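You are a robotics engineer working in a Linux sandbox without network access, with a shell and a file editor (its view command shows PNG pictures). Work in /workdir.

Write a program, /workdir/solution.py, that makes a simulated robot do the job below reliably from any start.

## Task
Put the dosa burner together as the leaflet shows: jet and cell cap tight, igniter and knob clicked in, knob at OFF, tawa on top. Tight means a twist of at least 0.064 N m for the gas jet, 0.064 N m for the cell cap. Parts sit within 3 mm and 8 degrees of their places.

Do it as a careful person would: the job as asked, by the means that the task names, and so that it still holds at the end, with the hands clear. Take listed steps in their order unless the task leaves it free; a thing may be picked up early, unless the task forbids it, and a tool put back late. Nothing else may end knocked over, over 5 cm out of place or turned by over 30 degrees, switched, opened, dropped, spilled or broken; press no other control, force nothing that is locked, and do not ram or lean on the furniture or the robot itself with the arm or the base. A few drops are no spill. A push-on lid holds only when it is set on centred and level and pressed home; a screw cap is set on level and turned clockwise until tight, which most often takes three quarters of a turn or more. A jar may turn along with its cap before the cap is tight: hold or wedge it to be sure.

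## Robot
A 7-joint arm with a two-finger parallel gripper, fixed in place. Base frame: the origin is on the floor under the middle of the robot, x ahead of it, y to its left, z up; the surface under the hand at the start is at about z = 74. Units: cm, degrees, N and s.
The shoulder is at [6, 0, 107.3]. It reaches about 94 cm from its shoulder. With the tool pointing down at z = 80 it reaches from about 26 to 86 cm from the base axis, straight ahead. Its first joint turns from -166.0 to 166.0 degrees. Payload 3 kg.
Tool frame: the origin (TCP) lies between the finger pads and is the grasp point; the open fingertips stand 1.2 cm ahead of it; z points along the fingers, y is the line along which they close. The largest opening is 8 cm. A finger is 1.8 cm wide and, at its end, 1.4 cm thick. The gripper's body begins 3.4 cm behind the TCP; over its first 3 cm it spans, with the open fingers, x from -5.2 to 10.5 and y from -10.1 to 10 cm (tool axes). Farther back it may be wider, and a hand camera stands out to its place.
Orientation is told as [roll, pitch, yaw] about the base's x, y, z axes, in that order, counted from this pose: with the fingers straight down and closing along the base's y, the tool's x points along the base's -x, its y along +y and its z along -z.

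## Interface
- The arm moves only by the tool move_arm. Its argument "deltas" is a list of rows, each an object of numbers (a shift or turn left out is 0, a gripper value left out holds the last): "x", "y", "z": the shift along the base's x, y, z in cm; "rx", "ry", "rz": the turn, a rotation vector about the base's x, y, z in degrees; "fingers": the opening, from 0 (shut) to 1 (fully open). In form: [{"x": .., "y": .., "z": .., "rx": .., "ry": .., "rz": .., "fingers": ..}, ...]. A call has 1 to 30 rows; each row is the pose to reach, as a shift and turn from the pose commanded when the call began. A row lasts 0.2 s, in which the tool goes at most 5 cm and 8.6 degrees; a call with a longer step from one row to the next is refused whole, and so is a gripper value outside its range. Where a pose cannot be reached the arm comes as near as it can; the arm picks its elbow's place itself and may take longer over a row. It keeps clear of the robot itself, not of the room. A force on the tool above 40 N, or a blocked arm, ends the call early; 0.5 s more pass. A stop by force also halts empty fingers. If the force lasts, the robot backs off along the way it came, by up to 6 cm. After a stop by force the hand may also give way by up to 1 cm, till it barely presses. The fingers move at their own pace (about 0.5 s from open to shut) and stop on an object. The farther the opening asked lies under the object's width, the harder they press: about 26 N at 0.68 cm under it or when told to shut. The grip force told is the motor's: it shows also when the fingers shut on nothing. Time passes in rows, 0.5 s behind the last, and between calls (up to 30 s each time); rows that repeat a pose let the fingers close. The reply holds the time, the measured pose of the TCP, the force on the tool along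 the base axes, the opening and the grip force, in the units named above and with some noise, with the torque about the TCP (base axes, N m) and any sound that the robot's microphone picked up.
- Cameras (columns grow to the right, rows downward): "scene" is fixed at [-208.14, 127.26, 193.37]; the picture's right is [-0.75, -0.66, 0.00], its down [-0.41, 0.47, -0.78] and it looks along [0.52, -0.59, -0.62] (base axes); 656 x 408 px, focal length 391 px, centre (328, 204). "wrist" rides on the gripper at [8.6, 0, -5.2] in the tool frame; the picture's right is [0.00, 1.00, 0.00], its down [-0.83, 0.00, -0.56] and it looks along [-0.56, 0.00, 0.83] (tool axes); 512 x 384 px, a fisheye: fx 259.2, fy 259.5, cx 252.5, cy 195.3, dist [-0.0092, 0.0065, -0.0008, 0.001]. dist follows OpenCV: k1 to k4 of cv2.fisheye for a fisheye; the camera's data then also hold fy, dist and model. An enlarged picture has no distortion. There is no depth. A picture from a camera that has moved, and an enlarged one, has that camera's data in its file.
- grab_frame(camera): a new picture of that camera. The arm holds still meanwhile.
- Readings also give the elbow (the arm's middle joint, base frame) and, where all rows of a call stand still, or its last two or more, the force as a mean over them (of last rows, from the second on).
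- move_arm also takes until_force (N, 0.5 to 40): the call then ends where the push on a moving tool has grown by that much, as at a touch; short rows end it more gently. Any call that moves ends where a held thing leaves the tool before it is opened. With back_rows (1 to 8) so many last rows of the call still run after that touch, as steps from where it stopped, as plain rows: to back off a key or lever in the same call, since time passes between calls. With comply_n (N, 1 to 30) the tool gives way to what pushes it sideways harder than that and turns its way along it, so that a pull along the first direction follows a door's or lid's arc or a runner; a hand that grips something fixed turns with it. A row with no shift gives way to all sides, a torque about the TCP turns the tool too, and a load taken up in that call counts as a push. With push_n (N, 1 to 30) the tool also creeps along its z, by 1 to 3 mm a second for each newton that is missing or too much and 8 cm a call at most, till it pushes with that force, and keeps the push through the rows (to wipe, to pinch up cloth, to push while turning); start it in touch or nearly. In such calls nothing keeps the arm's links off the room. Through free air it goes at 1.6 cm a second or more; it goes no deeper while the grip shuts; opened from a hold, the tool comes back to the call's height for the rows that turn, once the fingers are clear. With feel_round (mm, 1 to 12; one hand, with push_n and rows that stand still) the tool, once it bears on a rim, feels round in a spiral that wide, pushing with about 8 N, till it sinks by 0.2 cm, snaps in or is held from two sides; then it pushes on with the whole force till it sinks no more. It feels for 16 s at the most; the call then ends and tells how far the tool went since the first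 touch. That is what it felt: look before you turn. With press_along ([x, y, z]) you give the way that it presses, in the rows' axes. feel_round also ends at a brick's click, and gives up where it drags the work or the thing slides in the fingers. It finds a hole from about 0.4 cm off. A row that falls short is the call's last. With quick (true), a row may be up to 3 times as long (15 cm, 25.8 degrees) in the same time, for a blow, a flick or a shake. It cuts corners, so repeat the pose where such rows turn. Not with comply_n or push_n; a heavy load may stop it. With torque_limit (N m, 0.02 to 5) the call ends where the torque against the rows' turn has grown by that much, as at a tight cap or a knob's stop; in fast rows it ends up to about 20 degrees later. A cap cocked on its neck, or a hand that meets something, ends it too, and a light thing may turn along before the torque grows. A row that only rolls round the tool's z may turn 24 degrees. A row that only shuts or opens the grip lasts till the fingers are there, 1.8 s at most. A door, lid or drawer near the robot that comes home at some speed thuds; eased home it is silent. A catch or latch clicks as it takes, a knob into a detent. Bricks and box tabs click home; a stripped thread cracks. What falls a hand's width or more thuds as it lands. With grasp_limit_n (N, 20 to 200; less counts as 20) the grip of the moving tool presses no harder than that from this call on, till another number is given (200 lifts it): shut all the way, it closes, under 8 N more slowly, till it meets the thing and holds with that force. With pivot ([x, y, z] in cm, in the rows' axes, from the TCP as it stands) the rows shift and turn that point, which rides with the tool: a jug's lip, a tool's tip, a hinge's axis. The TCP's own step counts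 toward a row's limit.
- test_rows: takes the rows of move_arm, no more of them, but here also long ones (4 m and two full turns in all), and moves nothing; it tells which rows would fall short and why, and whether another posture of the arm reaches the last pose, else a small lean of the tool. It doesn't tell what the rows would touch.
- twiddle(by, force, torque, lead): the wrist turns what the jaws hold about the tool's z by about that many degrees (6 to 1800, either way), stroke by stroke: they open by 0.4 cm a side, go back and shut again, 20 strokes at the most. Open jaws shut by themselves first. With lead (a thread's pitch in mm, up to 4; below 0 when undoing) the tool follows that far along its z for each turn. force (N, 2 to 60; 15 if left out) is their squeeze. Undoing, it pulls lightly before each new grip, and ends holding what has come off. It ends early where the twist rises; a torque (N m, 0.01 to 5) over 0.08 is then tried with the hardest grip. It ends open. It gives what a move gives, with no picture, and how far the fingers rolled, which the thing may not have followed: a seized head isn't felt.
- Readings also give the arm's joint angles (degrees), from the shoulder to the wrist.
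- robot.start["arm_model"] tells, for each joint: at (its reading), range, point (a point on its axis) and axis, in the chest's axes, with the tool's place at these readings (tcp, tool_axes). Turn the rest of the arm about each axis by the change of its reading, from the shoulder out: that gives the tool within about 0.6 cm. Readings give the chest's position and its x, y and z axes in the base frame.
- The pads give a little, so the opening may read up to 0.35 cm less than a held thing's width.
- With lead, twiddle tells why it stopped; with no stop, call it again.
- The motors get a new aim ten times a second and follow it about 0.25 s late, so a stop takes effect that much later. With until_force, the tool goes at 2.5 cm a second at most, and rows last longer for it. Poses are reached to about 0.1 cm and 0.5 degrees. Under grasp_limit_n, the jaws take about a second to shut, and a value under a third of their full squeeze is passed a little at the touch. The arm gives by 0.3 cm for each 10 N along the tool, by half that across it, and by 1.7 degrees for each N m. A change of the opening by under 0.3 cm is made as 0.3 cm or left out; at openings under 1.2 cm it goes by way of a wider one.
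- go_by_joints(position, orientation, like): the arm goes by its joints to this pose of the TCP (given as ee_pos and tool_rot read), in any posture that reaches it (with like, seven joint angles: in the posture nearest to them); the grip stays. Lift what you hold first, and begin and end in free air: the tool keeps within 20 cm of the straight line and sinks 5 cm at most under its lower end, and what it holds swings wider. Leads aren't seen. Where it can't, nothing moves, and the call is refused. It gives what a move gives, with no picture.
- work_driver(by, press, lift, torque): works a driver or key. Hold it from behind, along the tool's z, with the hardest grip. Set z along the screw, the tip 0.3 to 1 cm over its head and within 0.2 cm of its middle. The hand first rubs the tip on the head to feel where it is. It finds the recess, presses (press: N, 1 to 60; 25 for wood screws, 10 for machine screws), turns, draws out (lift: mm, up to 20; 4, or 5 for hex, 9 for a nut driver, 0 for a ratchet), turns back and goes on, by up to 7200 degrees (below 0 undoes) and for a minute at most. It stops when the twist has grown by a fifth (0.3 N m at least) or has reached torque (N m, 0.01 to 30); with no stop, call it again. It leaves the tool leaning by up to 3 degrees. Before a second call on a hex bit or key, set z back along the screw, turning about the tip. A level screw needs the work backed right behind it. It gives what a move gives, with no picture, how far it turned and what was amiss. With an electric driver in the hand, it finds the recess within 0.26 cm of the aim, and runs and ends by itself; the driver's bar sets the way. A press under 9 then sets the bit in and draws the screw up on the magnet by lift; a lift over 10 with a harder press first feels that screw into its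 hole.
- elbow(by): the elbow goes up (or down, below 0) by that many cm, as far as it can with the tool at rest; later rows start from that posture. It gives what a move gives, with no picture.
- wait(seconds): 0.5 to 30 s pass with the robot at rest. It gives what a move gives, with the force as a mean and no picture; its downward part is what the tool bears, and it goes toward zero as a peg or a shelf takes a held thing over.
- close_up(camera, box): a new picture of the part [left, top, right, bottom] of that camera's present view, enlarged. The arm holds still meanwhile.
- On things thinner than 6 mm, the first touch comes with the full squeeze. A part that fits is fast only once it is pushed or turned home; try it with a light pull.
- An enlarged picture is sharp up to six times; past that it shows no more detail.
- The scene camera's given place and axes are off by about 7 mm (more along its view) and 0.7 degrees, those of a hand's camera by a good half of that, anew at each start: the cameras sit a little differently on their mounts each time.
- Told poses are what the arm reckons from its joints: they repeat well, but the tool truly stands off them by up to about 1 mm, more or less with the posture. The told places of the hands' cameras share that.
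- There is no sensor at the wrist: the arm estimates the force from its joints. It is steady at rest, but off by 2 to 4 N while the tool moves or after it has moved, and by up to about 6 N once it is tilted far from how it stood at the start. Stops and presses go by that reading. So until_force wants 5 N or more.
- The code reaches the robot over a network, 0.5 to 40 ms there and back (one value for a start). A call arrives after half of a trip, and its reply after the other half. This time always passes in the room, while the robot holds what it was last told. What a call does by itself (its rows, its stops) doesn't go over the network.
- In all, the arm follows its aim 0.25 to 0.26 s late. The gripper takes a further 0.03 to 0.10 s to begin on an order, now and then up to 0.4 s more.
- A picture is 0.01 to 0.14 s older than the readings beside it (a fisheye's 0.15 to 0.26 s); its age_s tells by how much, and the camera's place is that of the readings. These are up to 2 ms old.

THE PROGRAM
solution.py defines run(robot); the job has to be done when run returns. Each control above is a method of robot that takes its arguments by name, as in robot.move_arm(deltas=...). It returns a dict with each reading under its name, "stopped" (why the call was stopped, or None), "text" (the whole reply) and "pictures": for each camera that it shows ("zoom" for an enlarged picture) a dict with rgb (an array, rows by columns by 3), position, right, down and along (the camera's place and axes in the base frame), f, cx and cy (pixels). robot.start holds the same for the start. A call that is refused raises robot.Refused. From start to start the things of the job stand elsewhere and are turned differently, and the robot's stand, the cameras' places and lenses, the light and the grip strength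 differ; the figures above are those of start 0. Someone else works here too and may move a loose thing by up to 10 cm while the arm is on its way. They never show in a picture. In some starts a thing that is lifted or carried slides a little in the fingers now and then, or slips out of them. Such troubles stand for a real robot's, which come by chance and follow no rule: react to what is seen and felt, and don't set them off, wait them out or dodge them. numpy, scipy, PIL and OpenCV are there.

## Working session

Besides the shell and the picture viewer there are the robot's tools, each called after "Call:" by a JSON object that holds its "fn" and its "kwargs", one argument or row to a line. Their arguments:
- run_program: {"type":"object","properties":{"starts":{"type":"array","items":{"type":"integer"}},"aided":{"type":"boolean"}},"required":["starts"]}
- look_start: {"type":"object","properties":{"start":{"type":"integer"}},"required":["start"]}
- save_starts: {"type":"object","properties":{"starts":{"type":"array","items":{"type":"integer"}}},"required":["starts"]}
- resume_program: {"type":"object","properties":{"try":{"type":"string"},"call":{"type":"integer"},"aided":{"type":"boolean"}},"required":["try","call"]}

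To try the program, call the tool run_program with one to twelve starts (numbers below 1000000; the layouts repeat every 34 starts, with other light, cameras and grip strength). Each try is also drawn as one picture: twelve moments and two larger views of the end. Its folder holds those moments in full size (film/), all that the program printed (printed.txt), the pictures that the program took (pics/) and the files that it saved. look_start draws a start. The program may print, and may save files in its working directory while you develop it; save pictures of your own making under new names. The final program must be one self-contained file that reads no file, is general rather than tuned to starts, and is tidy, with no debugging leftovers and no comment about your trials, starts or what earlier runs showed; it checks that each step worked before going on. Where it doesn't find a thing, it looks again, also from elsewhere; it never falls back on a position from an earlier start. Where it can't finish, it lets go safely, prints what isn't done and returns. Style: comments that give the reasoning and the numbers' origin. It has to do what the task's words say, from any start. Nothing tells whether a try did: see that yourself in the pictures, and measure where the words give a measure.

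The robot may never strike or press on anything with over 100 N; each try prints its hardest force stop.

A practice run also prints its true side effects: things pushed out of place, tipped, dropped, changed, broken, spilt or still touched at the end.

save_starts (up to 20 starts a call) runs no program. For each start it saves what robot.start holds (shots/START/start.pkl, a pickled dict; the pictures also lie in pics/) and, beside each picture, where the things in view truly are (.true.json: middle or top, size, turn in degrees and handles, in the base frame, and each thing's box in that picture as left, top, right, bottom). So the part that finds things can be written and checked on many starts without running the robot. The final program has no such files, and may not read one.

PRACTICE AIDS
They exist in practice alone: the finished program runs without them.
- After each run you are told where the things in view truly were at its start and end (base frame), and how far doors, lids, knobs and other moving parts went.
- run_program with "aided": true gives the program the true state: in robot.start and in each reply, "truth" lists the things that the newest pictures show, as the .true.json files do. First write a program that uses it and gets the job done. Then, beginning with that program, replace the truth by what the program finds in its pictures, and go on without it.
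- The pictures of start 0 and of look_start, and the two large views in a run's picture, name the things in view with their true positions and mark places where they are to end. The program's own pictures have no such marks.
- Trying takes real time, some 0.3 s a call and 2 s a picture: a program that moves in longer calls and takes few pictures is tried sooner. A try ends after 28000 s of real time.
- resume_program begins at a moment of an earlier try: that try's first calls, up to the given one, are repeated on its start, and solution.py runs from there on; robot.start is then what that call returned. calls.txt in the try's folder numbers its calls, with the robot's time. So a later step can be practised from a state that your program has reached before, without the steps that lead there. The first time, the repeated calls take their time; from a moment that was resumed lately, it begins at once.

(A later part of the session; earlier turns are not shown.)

```bash
cd /workdir; ls -la dev dev/src dev/old/src_027; wc -l dev/src/*.py; cat dev/mk.sh
```

```text
dev:
total 27372
drwxr-xr-x 4 agent agent    4096 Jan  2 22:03 .
drwxr-xr-x 7 agent agent    4096 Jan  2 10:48 ..
-rw-r--r-- 1 agent agent    2529 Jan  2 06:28 base0.py
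-rw-r--r-- 1 agent agent   77134 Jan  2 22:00 built.py
-rw-r--r-- 1 agent agent    1804 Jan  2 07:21 dbg.py
-rw-r--r-- 1 agent agent    3205 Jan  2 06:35 exp1.py
-rw-r--r-- 1 agent agent    2260 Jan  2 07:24 exp10.py
-rw-r--r-- 1 agent agent    1570 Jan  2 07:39 exp11.py
-rw-r--r-- 1 agent agent     792 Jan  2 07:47 exp12.py
-rw-r--r-- 1 agent agent    1513 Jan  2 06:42 exp2.py
-rw-r--r-- 1 agent agent     374 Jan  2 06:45 exp3.py
-rw-r--r-- 1 agent agent    1115 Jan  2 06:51 exp4.py
-rw-r--r-- 1 agent agent    3247 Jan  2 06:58 exp5.py
-rw-r--r-- 1 agent agent    2908 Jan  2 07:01 exp6.py
-rw-r--r-- 1 agent agent    2170 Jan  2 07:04 exp7.py
-rw-r--r-- 1 agent agent     432 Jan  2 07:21 exp8.py
-rw-r--r-- 1 agent agent    2560 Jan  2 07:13 exp9.py
-rw-r--r-- 1 agent agent    3576 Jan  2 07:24 expbase.py
-rw-r--r-- 1 agent agent 1285457 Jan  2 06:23 g_front.png
-rw-r--r-- 1 agent agent 1290924 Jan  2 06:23 g_front2.png
-rw-r--r-- 1 agent agent 1287808 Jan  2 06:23 g_side.png
-rw-r--r-- 1 agent agent 1388372 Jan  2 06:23 g_side2.png
-rw-r--r-- 1 agent agent    2298 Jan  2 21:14 lib.py
-rw-r--r-- 1 agent agent 1857268 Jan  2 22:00 m.png
-rw-r--r-- 1 agent agent 1018050 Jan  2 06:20 m2.png
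-rw-r--r-- 1 agent agent    1890 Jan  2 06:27 meas.py
-rw-r--r-- 1 agent agent     191 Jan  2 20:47 mk.sh
-rw-r--r-- 1 agent agent     714 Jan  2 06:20 mont.py
drwxr-xr-x 3 agent agent    4096 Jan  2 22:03 old
-rw-r--r-- 1 agent agent    1223 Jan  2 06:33 rims.py
-rw-r--r-- 1 agent agent 3530388 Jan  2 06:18 s0.png
-rw-r--r-- 1 agent agent 3499677 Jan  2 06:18 s1.png
-rw-r--r-- 1 agent agent 2779727 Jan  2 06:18 s2.png
drwxr-xr-x 2 agent agent    4096 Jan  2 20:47 src
-rw-r--r-- 1 agent agent     819 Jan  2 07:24 state.py
-rw-r--r-- 1 agent agent    1234 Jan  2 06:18 survey.py
-rw-r--r-- 1 agent agent   28569 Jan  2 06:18 survey.txt
-rw-r--r-- 1 agent agent     743 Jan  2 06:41 t1.py
-rw-r--r-- 1 agent agent    2143 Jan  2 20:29 t10.py
-rw-r--r-- 1 agent agent     361 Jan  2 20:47 t11.py
-rw-r--r-- 1 agent agent    1649 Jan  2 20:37 t12.py
-rw-r--r-- 1 agent agent     487 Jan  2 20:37 t13.py
-rw-r--r-- 1 agent agent    1107 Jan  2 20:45 t14.py
-rw-r--r-- 1 agent agent     612 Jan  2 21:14 t15.py
-rw-r--r-- 1 agent agent     142 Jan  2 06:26 t2.py
-rw-r--r-- 1 agent agent     873 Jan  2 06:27 t3.py
-rw-r--r-- 1 agent agent    1356 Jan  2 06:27 t4.py
-rw-r--r-- 1 agent agent    1761 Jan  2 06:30 t5.py
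-rw-r--r-- 1 agent agent     636 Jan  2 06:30 t6.py
-rw-r--r-- 1 agent agent     284 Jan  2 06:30 t7.py
-rw-r--r-- 1 agent agent    2115 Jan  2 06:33 t8.py
-rw-r--r-- 1 agent agent     335 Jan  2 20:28 t9.py
-rw-r--r-- 1 agent agent    6443 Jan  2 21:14 trace.py
-rw-r--r-- 1 agent agent     461 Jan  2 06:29 truth.py
-rw-r--r-- 1 agent agent 3418030 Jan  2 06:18 w0.png
-rw-r--r-- 1 agent agent 3398978 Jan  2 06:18 w1.png
-rw-r--r-- 1 agent agent 2968039 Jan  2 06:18 w2.png

dev/old/src_027:
total 96
drwxr-xr-x 2 agent agent  4096 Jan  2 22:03 .
drwxr-xr-x 3 agent agent  4096 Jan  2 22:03 ..
-rw-r--r-- 1 agent agent  1903 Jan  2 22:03 10_head.py
-rw-r--r-- 1 agent agent  3876 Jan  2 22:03 20_shapes.py
-rw-r--r-- 1 agent agent  7734 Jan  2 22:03 25_parts.py
-rw-r--r-- 1 agent agent  9163 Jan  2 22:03 30_vision.py
-rw-r--r-- 1 agent agent 10972 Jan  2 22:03 35_search.py
-rw-r--r-- 1 agent agent  7275 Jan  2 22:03 50_arm.py
-rw-r--r-- 1 agent agent  7389 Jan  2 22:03 55_room.py
-rw-r--r-- 1 agent agent 13505 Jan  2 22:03 60_job.py
-rw-r--r-- 1 agent agent 15317 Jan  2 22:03 70_work.py

dev/src:
total 104
drwxr-xr-x 2 agent agent  4096 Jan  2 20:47 .
drwxr-xr-x 4 agent agent  4096 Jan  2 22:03 ..
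-rw-r--r-- 1 agent agent  1903 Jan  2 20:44 10_head.py
-rw-r--r-- 1 agent agent  4792 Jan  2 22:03 20_shapes.py
-rw-r--r-- 1 agent agent  8906 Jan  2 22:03 25_parts.py
-rw-r--r-- 1 agent agent  9338 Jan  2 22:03 30_vision.py
-rw-r--r-- 1 agent agent 12069 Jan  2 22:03 35_search.py
-rw-r--r-- 1 agent agent  7275 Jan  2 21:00 50_arm.py
-rw-r--r-- 1 agent agent  7389 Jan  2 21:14 55_room.py
-rw-r--r-- 1 agent agent 13505 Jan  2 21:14 60_job.py
-rw-r--r-- 1 agent agent 15317 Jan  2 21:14 70_work.py
   75 dev/src/10_head.py
  125 dev/src/20_shapes.py
  150 dev/src/25_parts.py
  195 dev/src/30_vision.py
  239 dev/src/35_search.py
  167 dev/src/50_arm.py
  152 dev/src/55_room.py
  249 dev/src/60_job.py
  317 dev/src/70_work.py
 1669 total
cd /workdir; cat dev/src/*.py dev/trace.py $1 > solution.py; python3 -m pyflakes solution.py 2>/dev/null | grep -v redefinition; python3 -c "import ast;ast.parse(open('solution.py').read())"
```

```bash
cd /workdir; cat dev/src/00*.py dev/src/10*.py dev/src/20*.py dev/src/25*.py
```

```text
"""Assemble the dosa burner in the order of its leaflet."""
from typing import NamedTuple

import cv2
import numpy as np
from scipy.spatial.transform import Rotation

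UP = np.array([0.0, 0.0, 1.0])
TOOL_DOWN = np.diag([-1.0, 1.0, -1.0])      # tool axes at roll = pitch = yaw = 0


def turn(axis, degrees):
    """Rotation matrix about 'x', 'y', 'z' or about a vector."""
    axis = np.eye(3)["xyz".index(axis)] if isinstance(axis, str) else unit(axis)
    return Rotation.from_rotvec(axis * degrees, degrees=True).as_matrix()


def from_rotvec(degrees):
    return Rotation.from_rotvec(degrees, degrees=True).as_matrix()


def to_rotvec(matrix):
    return Rotation.from_matrix(matrix).as_rotvec(degrees=True)


def unit(v):
    v = np.asarray(v, float)
    return v / (np.linalg.norm(v, axis=-1, keepdims=True) + 1e-12)


def wrap(angle, period=360.0):
    return (angle + period / 2) % period - period / 2


def bearing(v):
    return float(np.degrees(np.arctan2(v[1], v[0])))


def angle_between(a, b):
    return float(np.degrees(np.arccos(np.clip(unit(a) @ unit(b), -1, 1))))


class Pose:
    """A place p and axes R; calling it maps local points into the parent frame."""

    def __init__(self, p=(0, 0, 0), R=np.eye(3)):
        self.p, self.R = np.array(p, float), np.array(R, float)

    def __call__(self, points):
        return np.asarray(points, float) @ self.R.T + self.p

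    def __matmul__(self, other):
        return Pose(self(other.p), self.R @ other.R)

    def inv(self):
        return Pose(-self.R.T @ self.p, self.R.T)

    def moved(self, shift):
        return Pose(self.p + shift, self.R)

    def raised(self, height):
        return self.moved(UP * height)

    @property
    def yaw(self):
        return bearing(self.R[:, 0])

    @property
    def tilt(self):
        return angle_between(self.R[:, 2], UP)


def level(p, yaw=0.0):
    return Pose(p, turn("z", yaw))


# ---------------------------------------------------------------- shapes

class Lathe:
    """A turned solid given by its (radius, height) outline; each corner is a visible rim."""
    CELL = 0.025

    def __init__(self, outline, plain=()):
        self.outline = np.array(outline, float)
        self.rims = [c for i, c in enumerate(self.outline) if c[0] > 0 and i not in plain]
        self.low = self.outline[:, 1].min()
        cells = (self.outline - [0, self.low]) / self.CELL + 2
        cells[self.outline[:, 0] == 0, 0] = 0
        mask = np.zeros(cells.max(0).astype(int)[::-1] + 4, np.uint8)
        cv2.fillPoly(mask, [np.round(cells).astype(np.int32)], 1)
        self.mask = cv2.erode(mask, np.ones((3, 3), np.uint8)) > 0   # so a rim never hides itself

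    def holds(self, q):
        col = np.hypot(q[..., 0], q[..., 1]) / self.CELL + 2.5
        row = (q[..., 2] - self.low) / self.CELL + 2.5
        rows, cols = self.mask.shape
        return self.mask[np.clip(row, 0, rows - 1).astype(int), np.clip(col, 0, cols - 1).astype(int)]

    def edges(self, eye, gap):
        """Points and tangents of the rims, and of the two flanks as seen from the eye."""
        out = []
        for r, z in self.rims:
            a = np.linspace(0, 2 * np.pi, int(np.clip(2 * np.pi * r / gap, 8, 90)), endpoint=False)
            out.append((np.c_[r * np.cos(a), r * np.sin(a), 0 * a + z], np.c_[-np.sin(a), np.cos(a), 0 * a]))
        for (r0, z0), (r1, z1) in zip(self.outline[:-1], self.outline[1:]):
            if z1 - z0 > 0.4 and abs(r1 - r0) < 0.1 and np.hypot(*eye[:2]) > 1.2 * r0 > 0:
                for side in (-1, 1):
                    a = np.arctan2(eye[1], eye[0]) + side * np.arccos(r0 / np.hypot(*eye[:2]))
                    c, s = np.cos(a), np.sin(a)
                    out.append(segment((r0 * c, r0 * s, z0), (r1 * c, r1 * s, z1), gap))
        return out

    def skin(self):
        """Circles through all corners, and between them closely enough that no finger fits through."""
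        steps = [np.linspace(a, b, int(np.linalg.norm(b - a) / 1.2) + 1, endpoint=False)
                 for a, b in zip(self.outline, np.roll(self.outline, -1, axis=0))]
        return np.concatenate([dots(r, z, int(2 * np.pi * r / 0.35) + 1) for r, z in np.concatenate(steps)])


class Block:
    """A box between two corners; its twelve edges are visible unless it is plain."""

    def __init__(self, low, high, plain=False):
        self.low, self.high, self.plain = np.array(low, float), np.array(high, float), plain

    def holds(self, q):
        return np.all((q > self.low + 0.02) & (q < self.high - 0.02), axis=-1)

    def edges(self, eye, gap):
        out = []
        for k in range(0 if self.plain else 3):
            for i in (0, 1):
                for j in (0, 1):
                    a = np.where(np.roll([0, i, j], k), self.high, self.low)
                    b = np.where(np.roll([1, i, j], k), self.high, self.low)
                    out.append(segment(a, b, gap))
        return out

    def skin(self):
        return np.concatenate([points for points, _ in Block(self.low, self.high).edges(UP, 0.35)])


class Line:
    """An edge that hides nothing: a print on a face, or the rim of a flat sheet."""

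    def __init__(self, corners):
        self.corners = np.array(corners, float)

    def holds(self, points):
        return np.zeros(points.shape[:-1], bool)

    def edges(self, eye, gap):
        return [segment(a, b, gap) for a, b in zip(self.corners[:-1], self.corners[1:])]

    def skin(self):
        return self.corners


class Placed:
    """A solid at a pose within a larger shape. A shape is a list of solids."""

    def __init__(self, solid, at):
        self.solid, self.at, self.back = solid, at, at.inv()

    def holds(self, points):
        return self.solid.holds(self.back(points))

    def edges(self, eye, gap):
        return [(self.at(p), t @ self.at.R.T) for p, t in self.solid.edges(self.back(eye), gap)]

    def skin(self):
        return self.at(self.solid.skin())


def segment(a, b, gap):
    a, b = np.array(a, float), np.array(b, float)
    n = int(np.clip(np.linalg.norm(b - a) / gap, 1, 40))
    return a + np.outer((np.arange(n) + 0.5) / n, b - a), np.tile(unit(b - a), (n, 1))


def dots(radius, z, count=12):
    a = np.linspace(0, 2 * np.pi, count, endpoint=False)
    return np.c_[radius * np.cos(a), radius * np.sin(a), 0 * a + z]


def loop(corners):
    return Line([*corners, corners[0]])


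def rectangle(half_x, half_y):
    return loop([(x * half_x, y * half_y, 0) for x, y in ((1, 1), (-1, 1), (-1, -1), (1, -1))])


def skin_of(shape):
    return np.concatenate([solid.skin() for solid in shape])


def inside(shape, points):
    return np.any([solid.holds(points) for solid in shape], axis=0)


# Sizes in cm, measured on enlarged side and top views. Each part has its origin in the middle
# of its foot and z up. The body's origin is on its top sheet under the burner's axis, with
# y towards the igniter's socket.
TABLE_Z, BOARD_Z, SHEET_Z = 74.0, 75.0, 81.25
SOCKET_XY, TUBE_XY, STEM_XY = (0.0, 4.25), (-7.2, -12.33), (7.2, -12.33)
SHEET_X, SHEET_FRONT, SHEET_BACK = 12.0, -16.0, 10.95

BOSS = [Lathe([(0, 0), (2.45, 0), (2.45, 0.4), (2.3, 0.56), (1.2, 0.56), (1.2, 1.39), (1.05, 1.56),
               (0.3, 1.56), (0.3, 2.1), (0.2, 2.24), (0, 2.24)])]
SOCKET = [Placed(Lathe([(0, 0), (0.69, 0), (0.69, 0.95), (0.39, 1.0), (0.33, 0.92), (0.33, 0.05), (0, 0.05)],
                       plain=(5,)), Pose((*SOCKET_XY, 0)))]
TUBE = [Placed(Lathe([(0.75, 0), (1.05, 0), (1.05, 0.65), (0.81, 0.69), (0.75, 0.58)], plain=(0,)),
               Pose((*TUBE_XY, 0)))]
STEM = [Placed(Lathe([(0, 0), (0.8, 0), (0.8, 0.13), (0.3, 0.17), (0.3, 0.86), (0.2, 0.98), (0, 0.98)]),
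               Pose((*STEM_XY, 0)))]
CASE = [Block((-SHEET_X, SHEET_FRONT, TABLE_Z - SHEET_Z), (SHEET_X, SHEET_BACK, -0.15), plain=True)]
SHEET = [Line([(s * SHEET_X, SHEET_FRONT + 2.5, -0.1), (s * SHEET_X, SHEET_BACK - 2.5, -0.1)]) for s in (-1, 1)] + \
        [Line([(2.5 - SHEET_X, y, -0.1), (SHEET_X - 2.5, y, -0.1)]) for y in (SHEET_FRONT, SHEET_BACK)]
HANDLE = Pose((14.2, 0, 2.1), turn("y", 81.5))

SHAPES = {
    "jet": [Lathe([(0, 0.9), (0.33, 0.9), (0.38, 0), (0.78, 0.02), (0.78, 1.26), (0.63, 1.26), (0.35, 1.5), (0, 1.57)],
                  plain=(1, 6))],
    "pan": [Lathe([(2.5, 0), (7.8, 0), (7.8, 0.6), (7.43, 0.57), (7.4, 0.3), (2.87, 0.3), (2.85, 1.33), (2.5, 1.31)]),
            loop(dots(0.83, 0.3, 24) + (*SOCKET_XY, 0))],
    "igniter": [Lathe([(0, 0), (0.21, 0), (0.29, 0.1), (0.29, 0.9), (0.6, 0.9), (0.6, 2.65), (0.45, 2.8), (0.11, 2.8),
                       (0.11, 3.4), (0, 3.4)])],
    "cup": [Lathe([(1.26, 0), (2.0, 0.08), (2.0, 1.5), (2.9, 1.5), (2.9, 2.6), (2.23, 2.56), (2.2, 1.9),
                   (1.27, 1.86)])],
    "ring": [Lathe([(1.48, 0.05), (2.0, 0), (2.15, 0.78), (2.95, 0.78), (2.95, 1.68), (1.53, 1.69)])],
    "top": [Lathe([(0, 0), (1.45, 0), (1.45, 0.6), (2.1, 0.6), (2.1, 1.3), (1.2, 1.5), (0, 1.6)], plain=(5,))],
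    "cell": [Lathe([(0, 0), (0.7, 0), (0.7, 3.6), (0.7, 4.85), (0.26, 4.9), (0.26, 5.0), (0, 5.0)], plain=(4,))],
    "cap": [Lathe([(0, 1.5), (1.1, 1.5), (1.12, 0), (1.43, 0.03), (1.41, 1.78), (0, 1.78)], plain=(1,))],
    "knob": [Lathe([(0, 0), (1.78, 0), (1.79, 0.85), (1.68, 0.9), (0, 0.9)]),
             Block((-0.56, -1.66, 1.0), (0.56, 1.66, 2.42)),
             Placed(rectangle(0.1, 0.56), Pose((0, 0.91, 2.51)))],
    "stand": [Lathe([(8.1, 0), (8.8, 0), (8.8, 0.7), (8.1, 0.7)])] +
             [Placed(Block(low, high), level((0, 0, 0), yaw)) for yaw in (45, 135, 225, 315)
              for low, high in (((3.65, -0.3, 4.7), (8.8, 0.3, 5.95)), ((8.1, -0.33, 0.7), (8.8, 0.33, 4.7)))],
    "tawa": [Lathe([(0, 0), (6, 0), (11.5, 0.85), (0, 0.85)], plain=(1,)),
             Placed(Lathe([(0, 0), (1.05, 0), (1.22, 1.2), (1.25, 9.3), (0.8, 10.7), (0, 10.7)], plain=(2, 3)), HANDLE),
             Block((11.5, -1.1, 1.0), (14.2, 1.1, 1.5), plain=True)],
}

SKINS = {name: skin_of(shape) for name, shape in SHAPES.items()}
BODY = BOSS + SOCKET + TUBE + STEM
# The parts are laid out on a board to either side of the body: about which x, and its half sizes.
BOARDS = ((30, (12.5, 19.5)), (-30, (14.3, 18.4)))
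LEAFLET_Y = 25.0        # it stands behind the body and the right board
# The wooden holders that are fixed to the boards for the two long parts.
HOLDERS = {"igniter": [Lathe([(0.33, 0), (1.0, 0), (1.0, 1.2), (0.33, 1.2)], plain=(0,))],
           "cell": [Lathe([(0.75, 0), (1.25, 0), (1.25, 1.2), (0.75, 1.2)], plain=(0,))]}


# A colour is log(red / green), log(blue / green) and log brightness against mid grey, then the
# spread of the first two and of the last. They are measured with the steel sheet taken as neutral.
BRASS, RED, BLUE = (0.21, -0.68, -0.1, 0.13, 0.5), (0.7, 0, 0.1, 0.28, 0.7), (-0.12, 0.4, -0.6, 0.2, 0.5)
WHITE, ZINC, DARK = (0.02, -0.02, 0.45, 0.1, 0.45), (0.02, -0.02, 0, 0.06, 0.4), (0, 0.03, -0.35, 0.06, 0.4)
ENAMEL, IRON, BLACK = (-0.05, 0.02, -0.35, 0.05, 0.5), (0.05, 0, -0.4, 0.05, 0.4), (0.03, -0.01, -0.8, 0.09, 0.4)
TEAK, STEEL, MARK = (0.36, -0.22, -0.1, 0.08, 0.5), (0, 0, 0.25, 0.08, 0.35), (0, 0, 0.2, 0.12, 0.6)
WOOD, CLOTH = (0.21, -0.25, 0, 0.08, 0.6), (-0.13, -0.07, 0, 0.06, 0.6)

# Points inside each part, which from any side show its colour.
PAINT = {
    "jet": [(BRASS, dots(0.4, 0.7))],
    "pan": [(ENAMEL, np.r_[dots(3.4, 0.2), dots(6.5, 0.2)])],
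    "igniter": [(WHITE, np.r_[dots(0.2, 1.4, 4), dots(0.2, 2.3, 4)])],
    "cup": [(ZINC, np.r_[dots(2.55, 2.2), dots(1.65, 1.2)])],
    "ring": [(BRASS, dots(2.2, 1.3))],
    "top": [(DARK, np.r_[dots(0.5, 1.0), dots(1.6, 1.0)])],
    "cell": [(BLUE, np.r_[dots(0.3, 0.7, 4), dots(0.3, 1.3, 4)])],
    "cap": [(RED, dots(0.9, 1.0))],
    "knob": [(BLACK, np.r_[dots(1.3, 0.5), [(0, -0.7, 2.5), (0, -1.2, 2.5)]]),
             (MARK, np.array([(0, 0.7, 2.5), (0, 1.2, 2.5)]))],
    "stand": [(BLACK, np.r_[dots(8.45, 0.35, 24), dots(6, 5.4, 8)[1::2], dots(4.5, 5.4, 8)[1::2]])],
    "tawa": [(IRON, np.r_[dots(5, 0.6), dots(10, 0.8)]), (TEAK, HANDLE([(0, 0, z) for z in (2, 4, 6, 8)])),
             (IRON, np.array([(12.2, 0, 1.3), (12.8, 0, 1.3), (13.4, 0, 1.3)]))],
}
# From above each part is a patch of its first colour: inner radius, outer radius, height.
PATCH = {"jet": (0, 0.7, 0.7), "pan": (3, 7.5, 0.3), "igniter": (0, 0.6, 0.8), "cup": (1.5, 2.8, 2.2),
         "ring": (1.7, 2.8, 1.3), "top": (0, 2.0, 1.0), "cell": (0, 0.6, 1.6), "cap": (0, 1.3, 1.2),
         "knob": (0, 1.7, 1.0), "stand": (8.1, 8.8, 0.35), "tawa": (0, 11, 0.8)}
# Parts that are not round: after how many degrees they look the same, and a fine enough search step.
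PERIOD = {"pan": (360, 5), "knob": (360, 12), "stand": (90, 2.5), "tawa": (360, 3)}
LONG = ("igniter", "cell")          # they stand only in a holder
WIDE = ("pan", "stand", "tawa")     # too wide to tumble over in a short fall


class Seat(NamedTuple):
    """Where a part belongs, in the body's frame. Heights are those of its foot above the sheet."""
    xy: tuple
    home: float         # when it is fully home
    entry: float        # when it first meets what takes it
    let_go: float       # when it is in far enough to be let go
    yaw: float = 0.0


# In the leaflet's order. The heights come from the sizes above and from touching down on each seat.
# The knob's mark is its y, and OFF is printed on the body's y side of the stem. The leaflet's view
# from above has the tawa's handle 39 degrees off the body's x.
SEATS = {"jet": Seat((0, 0), 1.56, 2.24, 2.15), "pan": Seat((0, 0), 0, 1.0, 0.05),
         "igniter": Seat(SOCKET_XY, 0.05, 1.0, 0.4), "cup": Seat((0, 0), 0.55, 1.56, 0.6),
         "ring": Seat((0, 0), 2.45, 3.15, 2.5), "top": Seat((0, 0), 3.55, 4.15, 3.75),
         "cell": Seat(TUBE_XY, -3.65, 0.7, -2.4), "cap": Seat(TUBE_XY, 0, 0.7, 0.5),
         "knob": Seat(STEM_XY, 0.17, 1.0, 0.3), "stand": Seat((0, 0), 0, 0.6, 0.05),
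         "tawa": Seat((0, 0), 5.95, 5.95, 6.0, -39)}
PITCH_MM = {"jet": 1.0, "cap": 1.5}     # the screwed parts and how far they sink in a turn
CLICKED = {"igniter": (2.8, 0.6), "knob": (2.45, 0.0)}     # height of the face to press, finger opening for it

# How each upright part is held: the fingertips' height above its foot, and the opening when shut on it.
# The heights leave the fingers just clear of what is round the seat.
HOLDS = {"jet": (0.25, 1.5), "pan": (0.45, 5.67), "igniter": (1.3, 1.08), "cup": (1.4, 5.74), "ring": (0.65, 5.81),
         "top": (0.5, 4.09), "cell": (3.4, 1.33), "cap": (0.4, 2.73), "knob": (1.05, 1.15), "stand": (3.85, 0.59),
         "tawa": (0.15, 2.2)}
KNOB_BASE = (0.12, 3.55)        # a knob that has fallen over is taken by its round base, not by its bar
# From the side a long part is gripped by the pads' corners, which lie 1.3 higher up than the tips.
SIDE_TIPS = {"igniter": 1.0, "cell": 2.45}


def middle_of(name):
    """The point of a part's axis halfway up its turned solid."""
    return UP * SHAPES[name][0].outline[:, 1].max() / 2


def radius_of(name):
    return SHAPES[name][0].outline[:, 0].max()


def skin(name, pose):
    return pose(SKINS[name])


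def ground_under(name, pose):
    """The spot under a part's middle at the height of its lowest point."""
    return np.r_[pose(middle_of(name))[:2], skin(name, pose)[:, 2].min()]


def stood(name, pose, spot):
    """The part, turned as in the pose, resting on a spot."""
    return pose.moved(spot - ground_under(name, pose))


def tipped(tilt, yaw):
    """Tipped so that the foot points along yaw."""
    return Pose(R=turn("z", yaw) @ turn("y", -tilt))


def foot_bearing(pose):
    return bearing(-pose.R[:, 2])cat: 'dev/src/00*.py': No such file or directory
```

```bash
cd /workdir; cat dev/src/30*.py dev/src/35*.py
```

```text
# ---------------------------------------------------------------- fitting shapes to pictures

class View:
    """A wrist picture with its camera. mount is the correction of the told camera place:
    a turn (degrees) and a shift (cm), both in the camera's own axes."""

    def __init__(self, picture, mount, tool, width, tint=(0, 0)):
        self.data, self.rgb, self.tool, self.width, self.tint = picture, picture["rgb"], tool, width, tint
        self.gradients = {}
        u, _, vt = np.linalg.svd(np.column_stack([picture[k] for k in ("right", "down", "along")]))
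        self.told = Pose(picture["position"], u @ vt)
        self.fisheye = picture.get("model") == "fisheye"
        self.focal = np.array([picture["f"], picture.get("fy", picture["f"])])
        self.centre = np.array([picture["cx"], picture["cy"]])
        self.remount(mount)
        # On a log scale an edge is as strong in shade as in light; the offset tames dark grain.
        self.log = cv2.GaussianBlur(np.log(self.rgb.astype(np.float32) + 25), (0, 0), 0.7 if self.fisheye else 1.2)

    def remount(self, mount):
        self.camera = self.told @ Pose(mount[3:], from_rotvec(mount[:3]))

    def project(self, points):
        q = (np.asarray(points) - self.camera.p) @ self.camera.R
        if not self.fisheye:
            return self.centre + self.focal * q[..., :2] / np.maximum(q[..., 2:], 0.1)
        return self.centre + self.focal * fisheye_map(q, self.data["dist"])

    def pixels_per_cm(self, point):
        return self.focal[0] / np.linalg.norm(point - self.camera.p)

    def covers(self, uv, margin=2):
        rows, cols = self.rgb.shape[:2]
        ok = np.all((uv > margin) & (uv < np.array([cols, rows]) - 1 - margin), axis=-1)
        return ok & (np.linalg.norm(uv - self.centre, axis=-1) < FISHEYE_RIM) if self.fisheye else ok

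    def shows(self, points, margin=2):
        return self.covers(self.project(points), margin) & ~self.behind_hand(points)

    def behind_hand(self, points):
        """Which points the fingers or the palm hide."""
        back = self.tool.inv()
        eye = back(self.camera.p)
        ray = back(points) - eye
        hidden = np.zeros(points.shape[:-1], bool)
        for low, high in hand_boxes(self.width):
            a, b = (low - eye) / (ray + 1e-9), (high - eye) / (ray + 1e-9)
            enter, leave = np.minimum(a, b).max(-1), np.maximum(a, b).min(-1)
            hidden |= (enter < leave) & (enter < 1) & (leave > 0)
        return hidden

    def sample(self, image, uv):
        uv = uv.astype(np.float32)
        flat = uv.reshape(-1, uv.shape[-2], 2)
        out = cv2.remap(image, flat[..., 0], flat[..., 1], cv2.INTER_LINEAR, borderMode=cv2.BORDER_REPLICATE)
        return out.reshape(uv.shape[:-1] + image.shape[2:])

    def colours(self, points):
        r, g, b = np.moveaxis(self.sample(self.log, self.project(points)), -1, 0)
        return np.stack([r - g - self.tint[0], b - g - self.tint[1], (r + g + b) / 3 - MID_GREY], axis=-1)

    def slopes(self, blur):
        """Both gradients after a blur (px), scaled so that a step reads about its height."""
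        blur = max(1, round(blur))
        if blur not in self.gradients:
            soft = cv2.GaussianBlur(self.log, (0, 0), blur) * (2.5 * blur / 8)
            self.gradients[blur] = cv2.Sobel(soft, -1, 1, 0), cv2.Sobel(soft, -1, 0, 1)
        return self.gradients[blur]


FISHEYE_RIM = 270       # px from the centre; the lens darkens beyond
MID_GREY = 4.9          # the log level at which the exposure keeps a picture's median


def fisheye_map(q, k):
    r = np.linalg.norm(q[..., :2], axis=-1, keepdims=True) + 1e-9
    t = np.arctan2(r, q[..., 2:])
    return q[..., :2] / r * t * (1 + k[0] * t ** 2 + k[1] * t ** 4 + k[2] * t ** 6 + k[3] * t ** 8)


def hand_boxes(width):
    """Fingertips, their slanted shanks and the palm as boxes in the tool frame."""
    w, boxes = width / 2, [((-2.2, -10.3, -10.0), (2.2, 10.3, -3.3))]
    for inner, outer, back, front, half in ((0, 1.5, -0.9, 1.2, 1.0), (0.7, 2.1, -1.7, -0.6, 1.1), (1.3, 2.9, -3.4, -1.5, 1.2)):
        boxes.append(((-half, w + inner, back), (half, w + outer, front)))
        boxes.append(((-half, -w - outer, back), (half, -w - inner, front)))
    return [(np.array(low), np.array(high)) for low, high in boxes]


SIGHT_STEPS = np.concatenate([np.arange(0.06, 2, 0.08), np.arange(2, 16, 0.25)])


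def covered(eye, points, things):
    """Which points one of the things, (shape, pose) each, hides from the eye."""
    sight = points[:, None] + unit(eye - points)[:, None] * SIGHT_STEPS[:, None]
    hidden = np.zeros(len(points), bool)
    for shape, pose in things:
        hidden |= inside(shape, pose.inv()(sight)).any(1)
    return hidden


def seen_edges(view, shape, pose, others=(), spacing=0.0):
    """Points and tangents (in the shape's frame) of the edges that this view can show."""
    eye = pose.inv()(view.camera.p)
    gap = max(spacing, (2.5 if view.fisheye else 7) / view.pixels_per_cm(pose.p))
    points, tangents = map(np.concatenate, zip(*[e for solid in shape for e in solid.edges(eye, gap)]))
    keep = view.shows(pose(points)) & (np.abs(np.sum(unit(eye - points) * tangents, axis=1)) < 0.93)    # not end on
    points, tangents = points[keep], tangents[keep]
    hidden = covered(view.camera.p, pose(points), [(shape, pose), *others])
    return points[~hidden], tangents[~hidden]


def normals_in(view, pose, points, tangents):
    uv = view.project(pose(points))
    along = unit(view.project(pose(points + 0.01 * tangents)) - uv)
    return uv, np.c_[-along[:, 1], along[:, 0]]


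EDGE_STEP = 0.06        # a step in log brightness that counts as half an edge


def edge_profiles(view, uv, normal, reach):
    """Edge strength (0 to 1) at every half pixel up to reach to either side of each point."""
    offsets = np.arange(-2 * int(reach) - 4, 2 * int(reach) + 5) / 2
    along = np.c_[normal[:, 1], -normal[:, 0]] * (1 if view.fisheye else 2)
    line = uv[:, None] + normal[:, None] * offsets[:, None]
    colours = sum(view.sample(view.log, line + k * along[:, None]) for k in (-1, 0, 1)) / 3
    step = np.linalg.norm(colours[:, 4:] - colours[:, :-4], axis=-1)
    return offsets[2:-2], step


def nearest_edges(view, uv, normal, reach):
    """Offset along the normal of the best edge near each point, and that edge's strength."""
    offsets, step = edge_profiles(view, uv, normal, reach)
    left, mid, right = step[:, :-2], step[:, 1:-1], step[:, 2:]
    strength = mid / (mid + EDGE_STEP) * ((mid >= left) & (mid > right))
    best = np.argmax(strength * np.exp(-0.5 * (offsets[1:-1] / reach) ** 2), axis=1)
    pick = np.arange(len(uv)), best
    fine = 0.25 * (left[pick] - right[pick]) / np.minimum(left[pick] - 2 * mid[pick] + right[pick], -1e-9)
    return offsets[1:-1][best] + np.clip(fine, -0.5, 0.5), strength[pick]


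def nudged(pose, step, pivot):
    """The pose shifted by step[:3] and turned by step[3:] about its own point pivot."""
    R = from_rotvec(step[3:]) @ pose.R
    return Pose(pose(pivot) + step[:3] - R @ pivot, R)


NARROWING = np.array([1, 0.7, 0.5, 0.3, 0.2, 0.15])      # each round of a fit looks less far


def adjust(sights, spread, reaches):
    """Least-squares fit of len(spread) unknowns (prior: 0 +- spread) to the pictures' edges.
    sights(x) lists (view, shape, pose, others). reaches: how far (cm) each round looks."""
    spread = np.asarray(spread, float)
    x = np.zeros(len(spread))
    for reach in reaches:
        matches = []
        for view, shape, pose, others in sights(x * spread):
            points, tangents = seen_edges(view, shape, pose, others)
            if len(points) < 3:
                matches.append(None)
                continue
            uv, normal = normals_in(view, pose, points, tangents)
            px = max(1.5, reach * view.pixels_per_cm(pose(points.mean(0))))
            offset, strength = nearest_edges(view, uv, normal, px)
            matches.append((points, uv + normal * offset[:, None], normal, strength ** 2, px / 2))
        if not any(matches):
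            break

        def misfit(y):
            return np.concatenate([np.sum((view.project(pose(m[0])) - m[1]) * m[2], axis=1) / m[4]
                                   for (view, _, pose, _), m in zip(sights(y * spread), matches) if m])

        strength = np.concatenate([m[3] for m in matches if m])
        r = misfit(x)
        J = np.column_stack([(misfit(x + 1e-3 * e) - r) / 1e-3 for e in np.eye(len(x))])
        dx = np.zeros(len(x))
        for _ in range(4):      # reweighting lets stray matches lose their pull
            w = strength / (1 + (r + J @ dx) ** 2) ** 2
            dx = -np.linalg.solve(J.T @ (J * w[:, None]) + np.eye(len(x)), J.T @ (r * w) + x)
        x = x + dx
    return x * spread


def support(view, shape, pose, others=()):
    """Mean strength of the picture's edges right on the shape's edges, and their number."""
    points, tangents = seen_edges(view, shape, pose, others)
    if len(points) < 8:
        return 0.0, len(points)
    uv, normal = normals_in(view, pose, points, tangents)
    slack = max(1.0, 0.04 * view.pixels_per_cm(pose(points.mean(0))))
    offset, strength = nearest_edges(view, uv, normal, 2 * slack)
    return float(np.mean(strength * np.exp(-0.5 * (offset / slack) ** 2))), len(points)



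# ---------------------------------------------------------------- finding things

# Merits: a part at its true pose reaches 0.3 to 0.8, another thing 0.25 at best, a bare surface 0.1.
SURE, FOUND, STILL_THERE = 0.42, 0.27, 0.14


def likeness(colours, colour):
    """1 for the colour itself, falling off gently, so that a highlight or a shadow still counts."""
    off = (colours - colour[:3]) / np.array([colour[3], colour[3], colour[4]])
    return 1 / (1 + 0.5 * np.sum(off ** 2, axis=-1)) ** 2


def plan_view(view, z, cell):
    """A grid in the level plane at height z and the colours seen there; nan where it is out of sight."""
    eye, look = view.camera.p, view.camera.R[:, 2]
    height = eye[2] - z
    middle = eye + 0.5 * height * look
    steps = np.arange(-1.4 * height, 1.4 * height, cell)
    x, y = np.meshgrid(middle[0] + steps, middle[1] + steps)
    grid = np.dstack([x, y, 0 * x + z])
    return grid, np.where(view.shows(grid)[..., None], view.colours(grid), np.nan)


def mean_over(image, figure):
    """The mean of a likeness over a figure laid round each cell. What is out of sight counts for little."""
    image = np.nan_to_num(image, nan=0.15).astype(np.float32)
    return cv2.filter2D(image, -1, (figure / figure.sum()).astype(np.float32), borderType=cv2.BORDER_REPLICATE)


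def peaks(score, apart, count):
    """Grid indices of the highest scores, each apart cells from all higher ones."""
    score, found = score.copy(), []
    rows, cols = np.indices(score.shape)
    while len(found) < count and score.max() > 0.02:
        found.append(np.unravel_index(np.argmax(score), score.shape))
        score[np.hypot(rows - found[-1][0], cols - found[-1][1]) < apart] = 0
    return found


def patches(view, name, floor, grounds, allowed, count):
    """Contrast and spot, on the plane at height floor, of the patches that have the part's
    colour and one of the grounds' colours round them."""
    inner, outer, height = PATCH[name]
    cell = max(0.15, min(outer / 8, 0.25))
    grid, colours = plan_view(view, floor + height, cell)
    gap = 1.2 if name in LONG else 0.4      # a long part sticks out of its patch
    k = np.arange(-int((outer + gap + 1) / cell), int((outer + gap + 1) / cell) + 1) * cell
    r = np.hypot(*np.meshgrid(k, k))
    off = np.maximum(r - outer, inner - r)
    halo = (off > gap) & (off < gap + 1)
    image = likeness(colours, PAINT[name][0][0])
    ground = np.max([likeness(colours, colour) for colour in grounds], axis=0)
    score = (mean_over(image, off <= 0) - mean_over(image, halo)) * mean_over(ground, halo) * allowed(grid)
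    return [(score[i], grid[i] - UP * height) for i in peaks(score, max(2.5, outer) / cell, count)]


def rectangles(view, z, colour, half, yaws, count):
    """Poses of the likeliest level rectangles of this colour and half size."""
    cell = 0.5
    grid, colours = plan_view(view, z, cell)
    image = likeness(colours, colour)
    reach = int((np.hypot(*half) + 4) / cell)
    x, y = np.meshgrid(*[np.arange(-reach, reach + 1) * cell] * 2)
    scores = []
    for c, s in zip(np.cos(np.radians(yaws)), np.sin(np.radians(yaws))):
        off = np.maximum(np.abs(c * x + s * y) - half[0], np.abs(c * y - s * x) - half[1])
        scores.append(mean_over(image, (off < 0) & (off > -6)) - mean_over(image, (off > 0) & (off < 3)))
    best = yaws[np.argmax(scores, axis=0)]
    return [level(grid[i], best[i]) for i in peaks(np.max(scores, axis=0), 12 / cell, count)]


def best_shift(view, shape, pose, radius, cell, others=()):
    """Slides a shape about in the level plane. Returns its best edge score and that pose."""
    points, tangents = seen_edges(view, shape, pose, others, spacing=3 * cell)
    if len(points) < 6:
        return 0.0, pose
    normal = normals_in(view, pose, points, tangents)[1]
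    k = np.arange(-round(radius / cell), round(radius / cell) + 1) * cell
    shifts = np.array([(x, y, 0) for x in k for y in k])
    uv = view.project(pose(points) + shifts[:, None])
    dx, dy = view.slopes(0.6 * cell * view.pixels_per_cm(pose.p))
    step = np.linalg.norm(view.sample(dx, uv) * normal[:, :1] + view.sample(dy, uv) * normal[:, 1:], axis=-1)
    score = np.sum(step / (step + 2 * EDGE_STEP), axis=1) / (len(points) + 3)     # a few points prove little
    return float(score.max()), pose.moved(shifts[np.argmax(score)])


def colour_fit(view, name, pose, others=()):
    """How like the part's colours the picture is where this pose puts them. Marks on its top
    count only while that is up."""
    fits = []
    for colour, points in PAINT[name][:None if pose.tilt < 50 else 1]:
        points = pose(points)
        points = points[view.shows(points) & ~covered(view.camera.p, points, others)]
        fits.append(likeness(view.colours(points), colour).mean() if len(points) else 0.3)
    return float(np.sqrt(np.prod(fits) ** (1 / len(fits))))


class Fit(NamedTuple):
    merit: float        # 0 to 1: how well edges and colours agree with the part at this pose
    weight: float       # for choosing between poses: one that explains more edges weighs more
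    pose: Pose


def judged(views, name, pose, others=()):
    """The few edges that tell how a part is turned count as much as all its rims. Chance gives
    an edge 0.1, and its scatter falls with the root of the edges' number."""
    shape, fits = SHAPES[name], []
    for view in views:
        edges, count = support(view, shape[:1], pose, [(shape[1:], pose), *others] if shape[1:] else others)
        if shape[1:]:
            marks, seen = support(view, shape[1:], pose, [(shape[:1], pose), *others])
            edges, count = np.sqrt(edges * (marks if seen >= 8 else 0.7 * edges)), count + seen
        fits.append(np.array([edges, max(edges - 0.1, 0) * np.sqrt(count)]) * colour_fit(view, name, pose, others))
    return Fit(*map(float, np.mean(fits, axis=0)), pose)


def best_of(fits):
    return max(fits, key=lambda fit: fit.weight)


def likeliest_of(fits):
    """A part stands upright unless something has happened to it, and else it mostly lies flat."""
    return max(fits, key=lambda fit: fit.weight * (1.12 if fit.pose.tilt < 5 else
                                                   1.0 if abs(wrap(fit.pose.tilt, 90)) < 5 else 0.93))


def refined(views, name, pose, spread, reach, others=()):
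    """The part's pose fitted to the pictures. spread: what is expected along x, y, z (cm) and
    about them (degrees); reach: how far from the first pose its edges are looked for."""
    pivot = middle_of(name)
    step = adjust(lambda x: [(view, SHAPES[name], nudged(pose, x, pivot), others) for view in views],
                  np.maximum(spread, 1e-4), reach * NARROWING)
    return nudged(pose, step, pivot)


def plain_ways(name):
    """How a part is laid out: upright, and a long one also on its side. Each family of turns comes
    with how many of it deserve a closer look, since a part's two ends may look much alike."""
    return flat_ways(name)[:2 if name in LONG else 1]


def flat_ways(name):
    """How a part can come to rest on a level surface."""
    ways = [([Pose()], 1), ([tipped(90, yaw) for yaw in range(0, 360, 15)], 3), ([tipped(180, 0)], 1)]
    return ways[:1 if name in WIDE else 2 if name in LONG else 3]


def leaning_ways(name):
    """How it can lean on something, in steps that move its rim by less than a centimetre."""
    step = np.clip(50 / radius_of(name), 7, 18)
    turns = [tipped(tilt, yaw) for tilt in np.arange(step / 2, 45 if name in WIDE else 180, step)
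             for yaw in np.linspace(0, 360, max(3, round(360 * np.sin(np.radians(tilt)) / step)), endpoint=False)]
    return [(turns, 8)]


def unlike_best(view, name, tried, axis, apart, count):
    """Of (edge score, pose) the count best poses in which that axis points degrees apart."""
    kept = []
    for _, pose in sorted(tried, key=lambda t: -t[0] * colour_fit(view, name, t[1])):
        if len(kept) < count and all(angle_between(pose.R[:, axis], other.R[:, axis]) > apart for other in kept):
            kept.append(pose)
    return kept


def identify(views, name, spot, radius, ways, others=()):
    """The best fit of a part that rests near a spot in one of the ways. One picture cannot tell
    higher from nearer, so only a second one frees the height and the tilt."""
    view, shape, fits = views[0], SHAPES[name], []
    cell = max(0.08, 1.4 / view.pixels_per_cm(spot), radius / 15)
    spread = (0.3, 0.3, 0.3, 4, 4, 5) if views[1:] else (0.3, 0.3, 0.1, 0, 0, 5)
    for turns, count in ways:
        tried = [best_shift(view, shape[:1], stood(name, pose, spot), radius, cell, others) for pose in turns]
        poses = unlike_best(view, name, tried, 2, 10 if count > 3 else 50, count)
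        if name in PERIOD:
            spins = [level((0, 0, 0), yaw) for yaw in np.arange(0, *PERIOD[name])]
            poses = [spun for pose in poses for spun in unlike_best(
                view, name, [best_shift(view, shape[1:], pose @ spin, cell, cell, [(shape[:1], pose)]) for spin in spins],
                0, 100, 2)]
        fits += [judged(views, name, refined(views, name, pose, spread, 4 * cell if views[1:] else 2.5 * cell, others),
                        others) for pose in poses]
    return likeliest_of(fits)


def in_hand(view, name, held):
    """The pose of a held part in the tool frame, or None. The pads fix it across the fingers,
    but it may have slid down between them or swung about the line that joins them."""
    def fitted(guess, spread, reach):
        step = adjust(lambda x: [(view, SHAPES[name], view.tool @ nudged(guess, x, guess.inv().p), ())],
                      spread, reach * NARROWING)
        return judged([view], name, view.tool @ nudged(guess, step, guess.inv().p))

    firm = fitted(held, (0.05, 0.03, 0.2, 0.3, 1.5, 1.0), 0.2)
    down = view.tool.R.T @ -UP
    slid = best_of(fitted(Pose(down * slide, turn("y", swing)) @ held, (0.1, 0.03, 0.2, 0.3, 4, 2), 0.3)
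                   for slide, swing in [(s, 0) for s in (0.3, 0.6, 0.9, 1.3)] + [(0.2, s) for s in (-20, -10, 10, 20)])
    best = slid if slid.merit > 1.2 * firm.merit and slid.weight > 1.1 * firm.weight else firm
    return view.tool.inv() @ best.pose if best.merit > STILL_THERE else None


def body_guesses(view, landmarks):
    """(score, pose) of the places where the picture shows a steel sheet of the body's size."""
    half = (SHEET_BACK - SHEET_FRONT) / 2
    found = [best_shift(view, landmarks + SHEET, pose @ level((0, 0, 0), flip + twist) @ Pose((0, half - SHEET_BACK, 0)),
                        2.5, 0.25)
             for pose in rectangles(view, SHEET_Z, STEEL, (SHEET_X, half), np.arange(0, 180, 4), 3)
             for flip in (0, 180) for twist in (-4, 0, 4)]
    poses = [fitted_level([view], landmarks + SHEET, pose, 0.6) for _, pose in sorted(found, key=lambda f: -f[0])[:4]]
    return sorted(((support(view, landmarks, pose)[0] * plainness(view, pose), pose) for pose in poses),
                  key=lambda f: -f[0])


def bare_steel(view, body):
    points = body([(x, y, 0) for x in (-9, -7, -5, 5, 7, 9) for y in range(-7, 9)])
    return points[view.shows(points)]


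def plainness(view, body):
    """The share of the sheet that is smooth, which a printed leaflet or a tiled floor is not."""
    points = bare_steel(view, body)
    if len(points) < 20:
        return 0.0
    dx, dy = (view.sample(slope, view.project(points)) for slope in view.slopes(1))
    return float(np.mean(np.sqrt(np.sum(dx ** 2 + dy ** 2, axis=-1)) < EDGE_STEP))


def tint_of(view, body):
    """The colour cast of light and camera, read off the steel."""
    return view.tint + np.median(view.colours(bare_steel(view, body)), axis=0)[:2]


def fitted_level(views, shape, pose, reach, others=()):
    """For what stands level on the table: only its place and its turn are fitted."""
    def at(x):
        return level(pose.p + (x[0], x[1], 0), pose.yaw + x[2])

    return at(adjust(lambda x: [(view, shape, at(x), others) for view in views], (reach, reach, 3 * reach),
                     reach * NARROWING))
```

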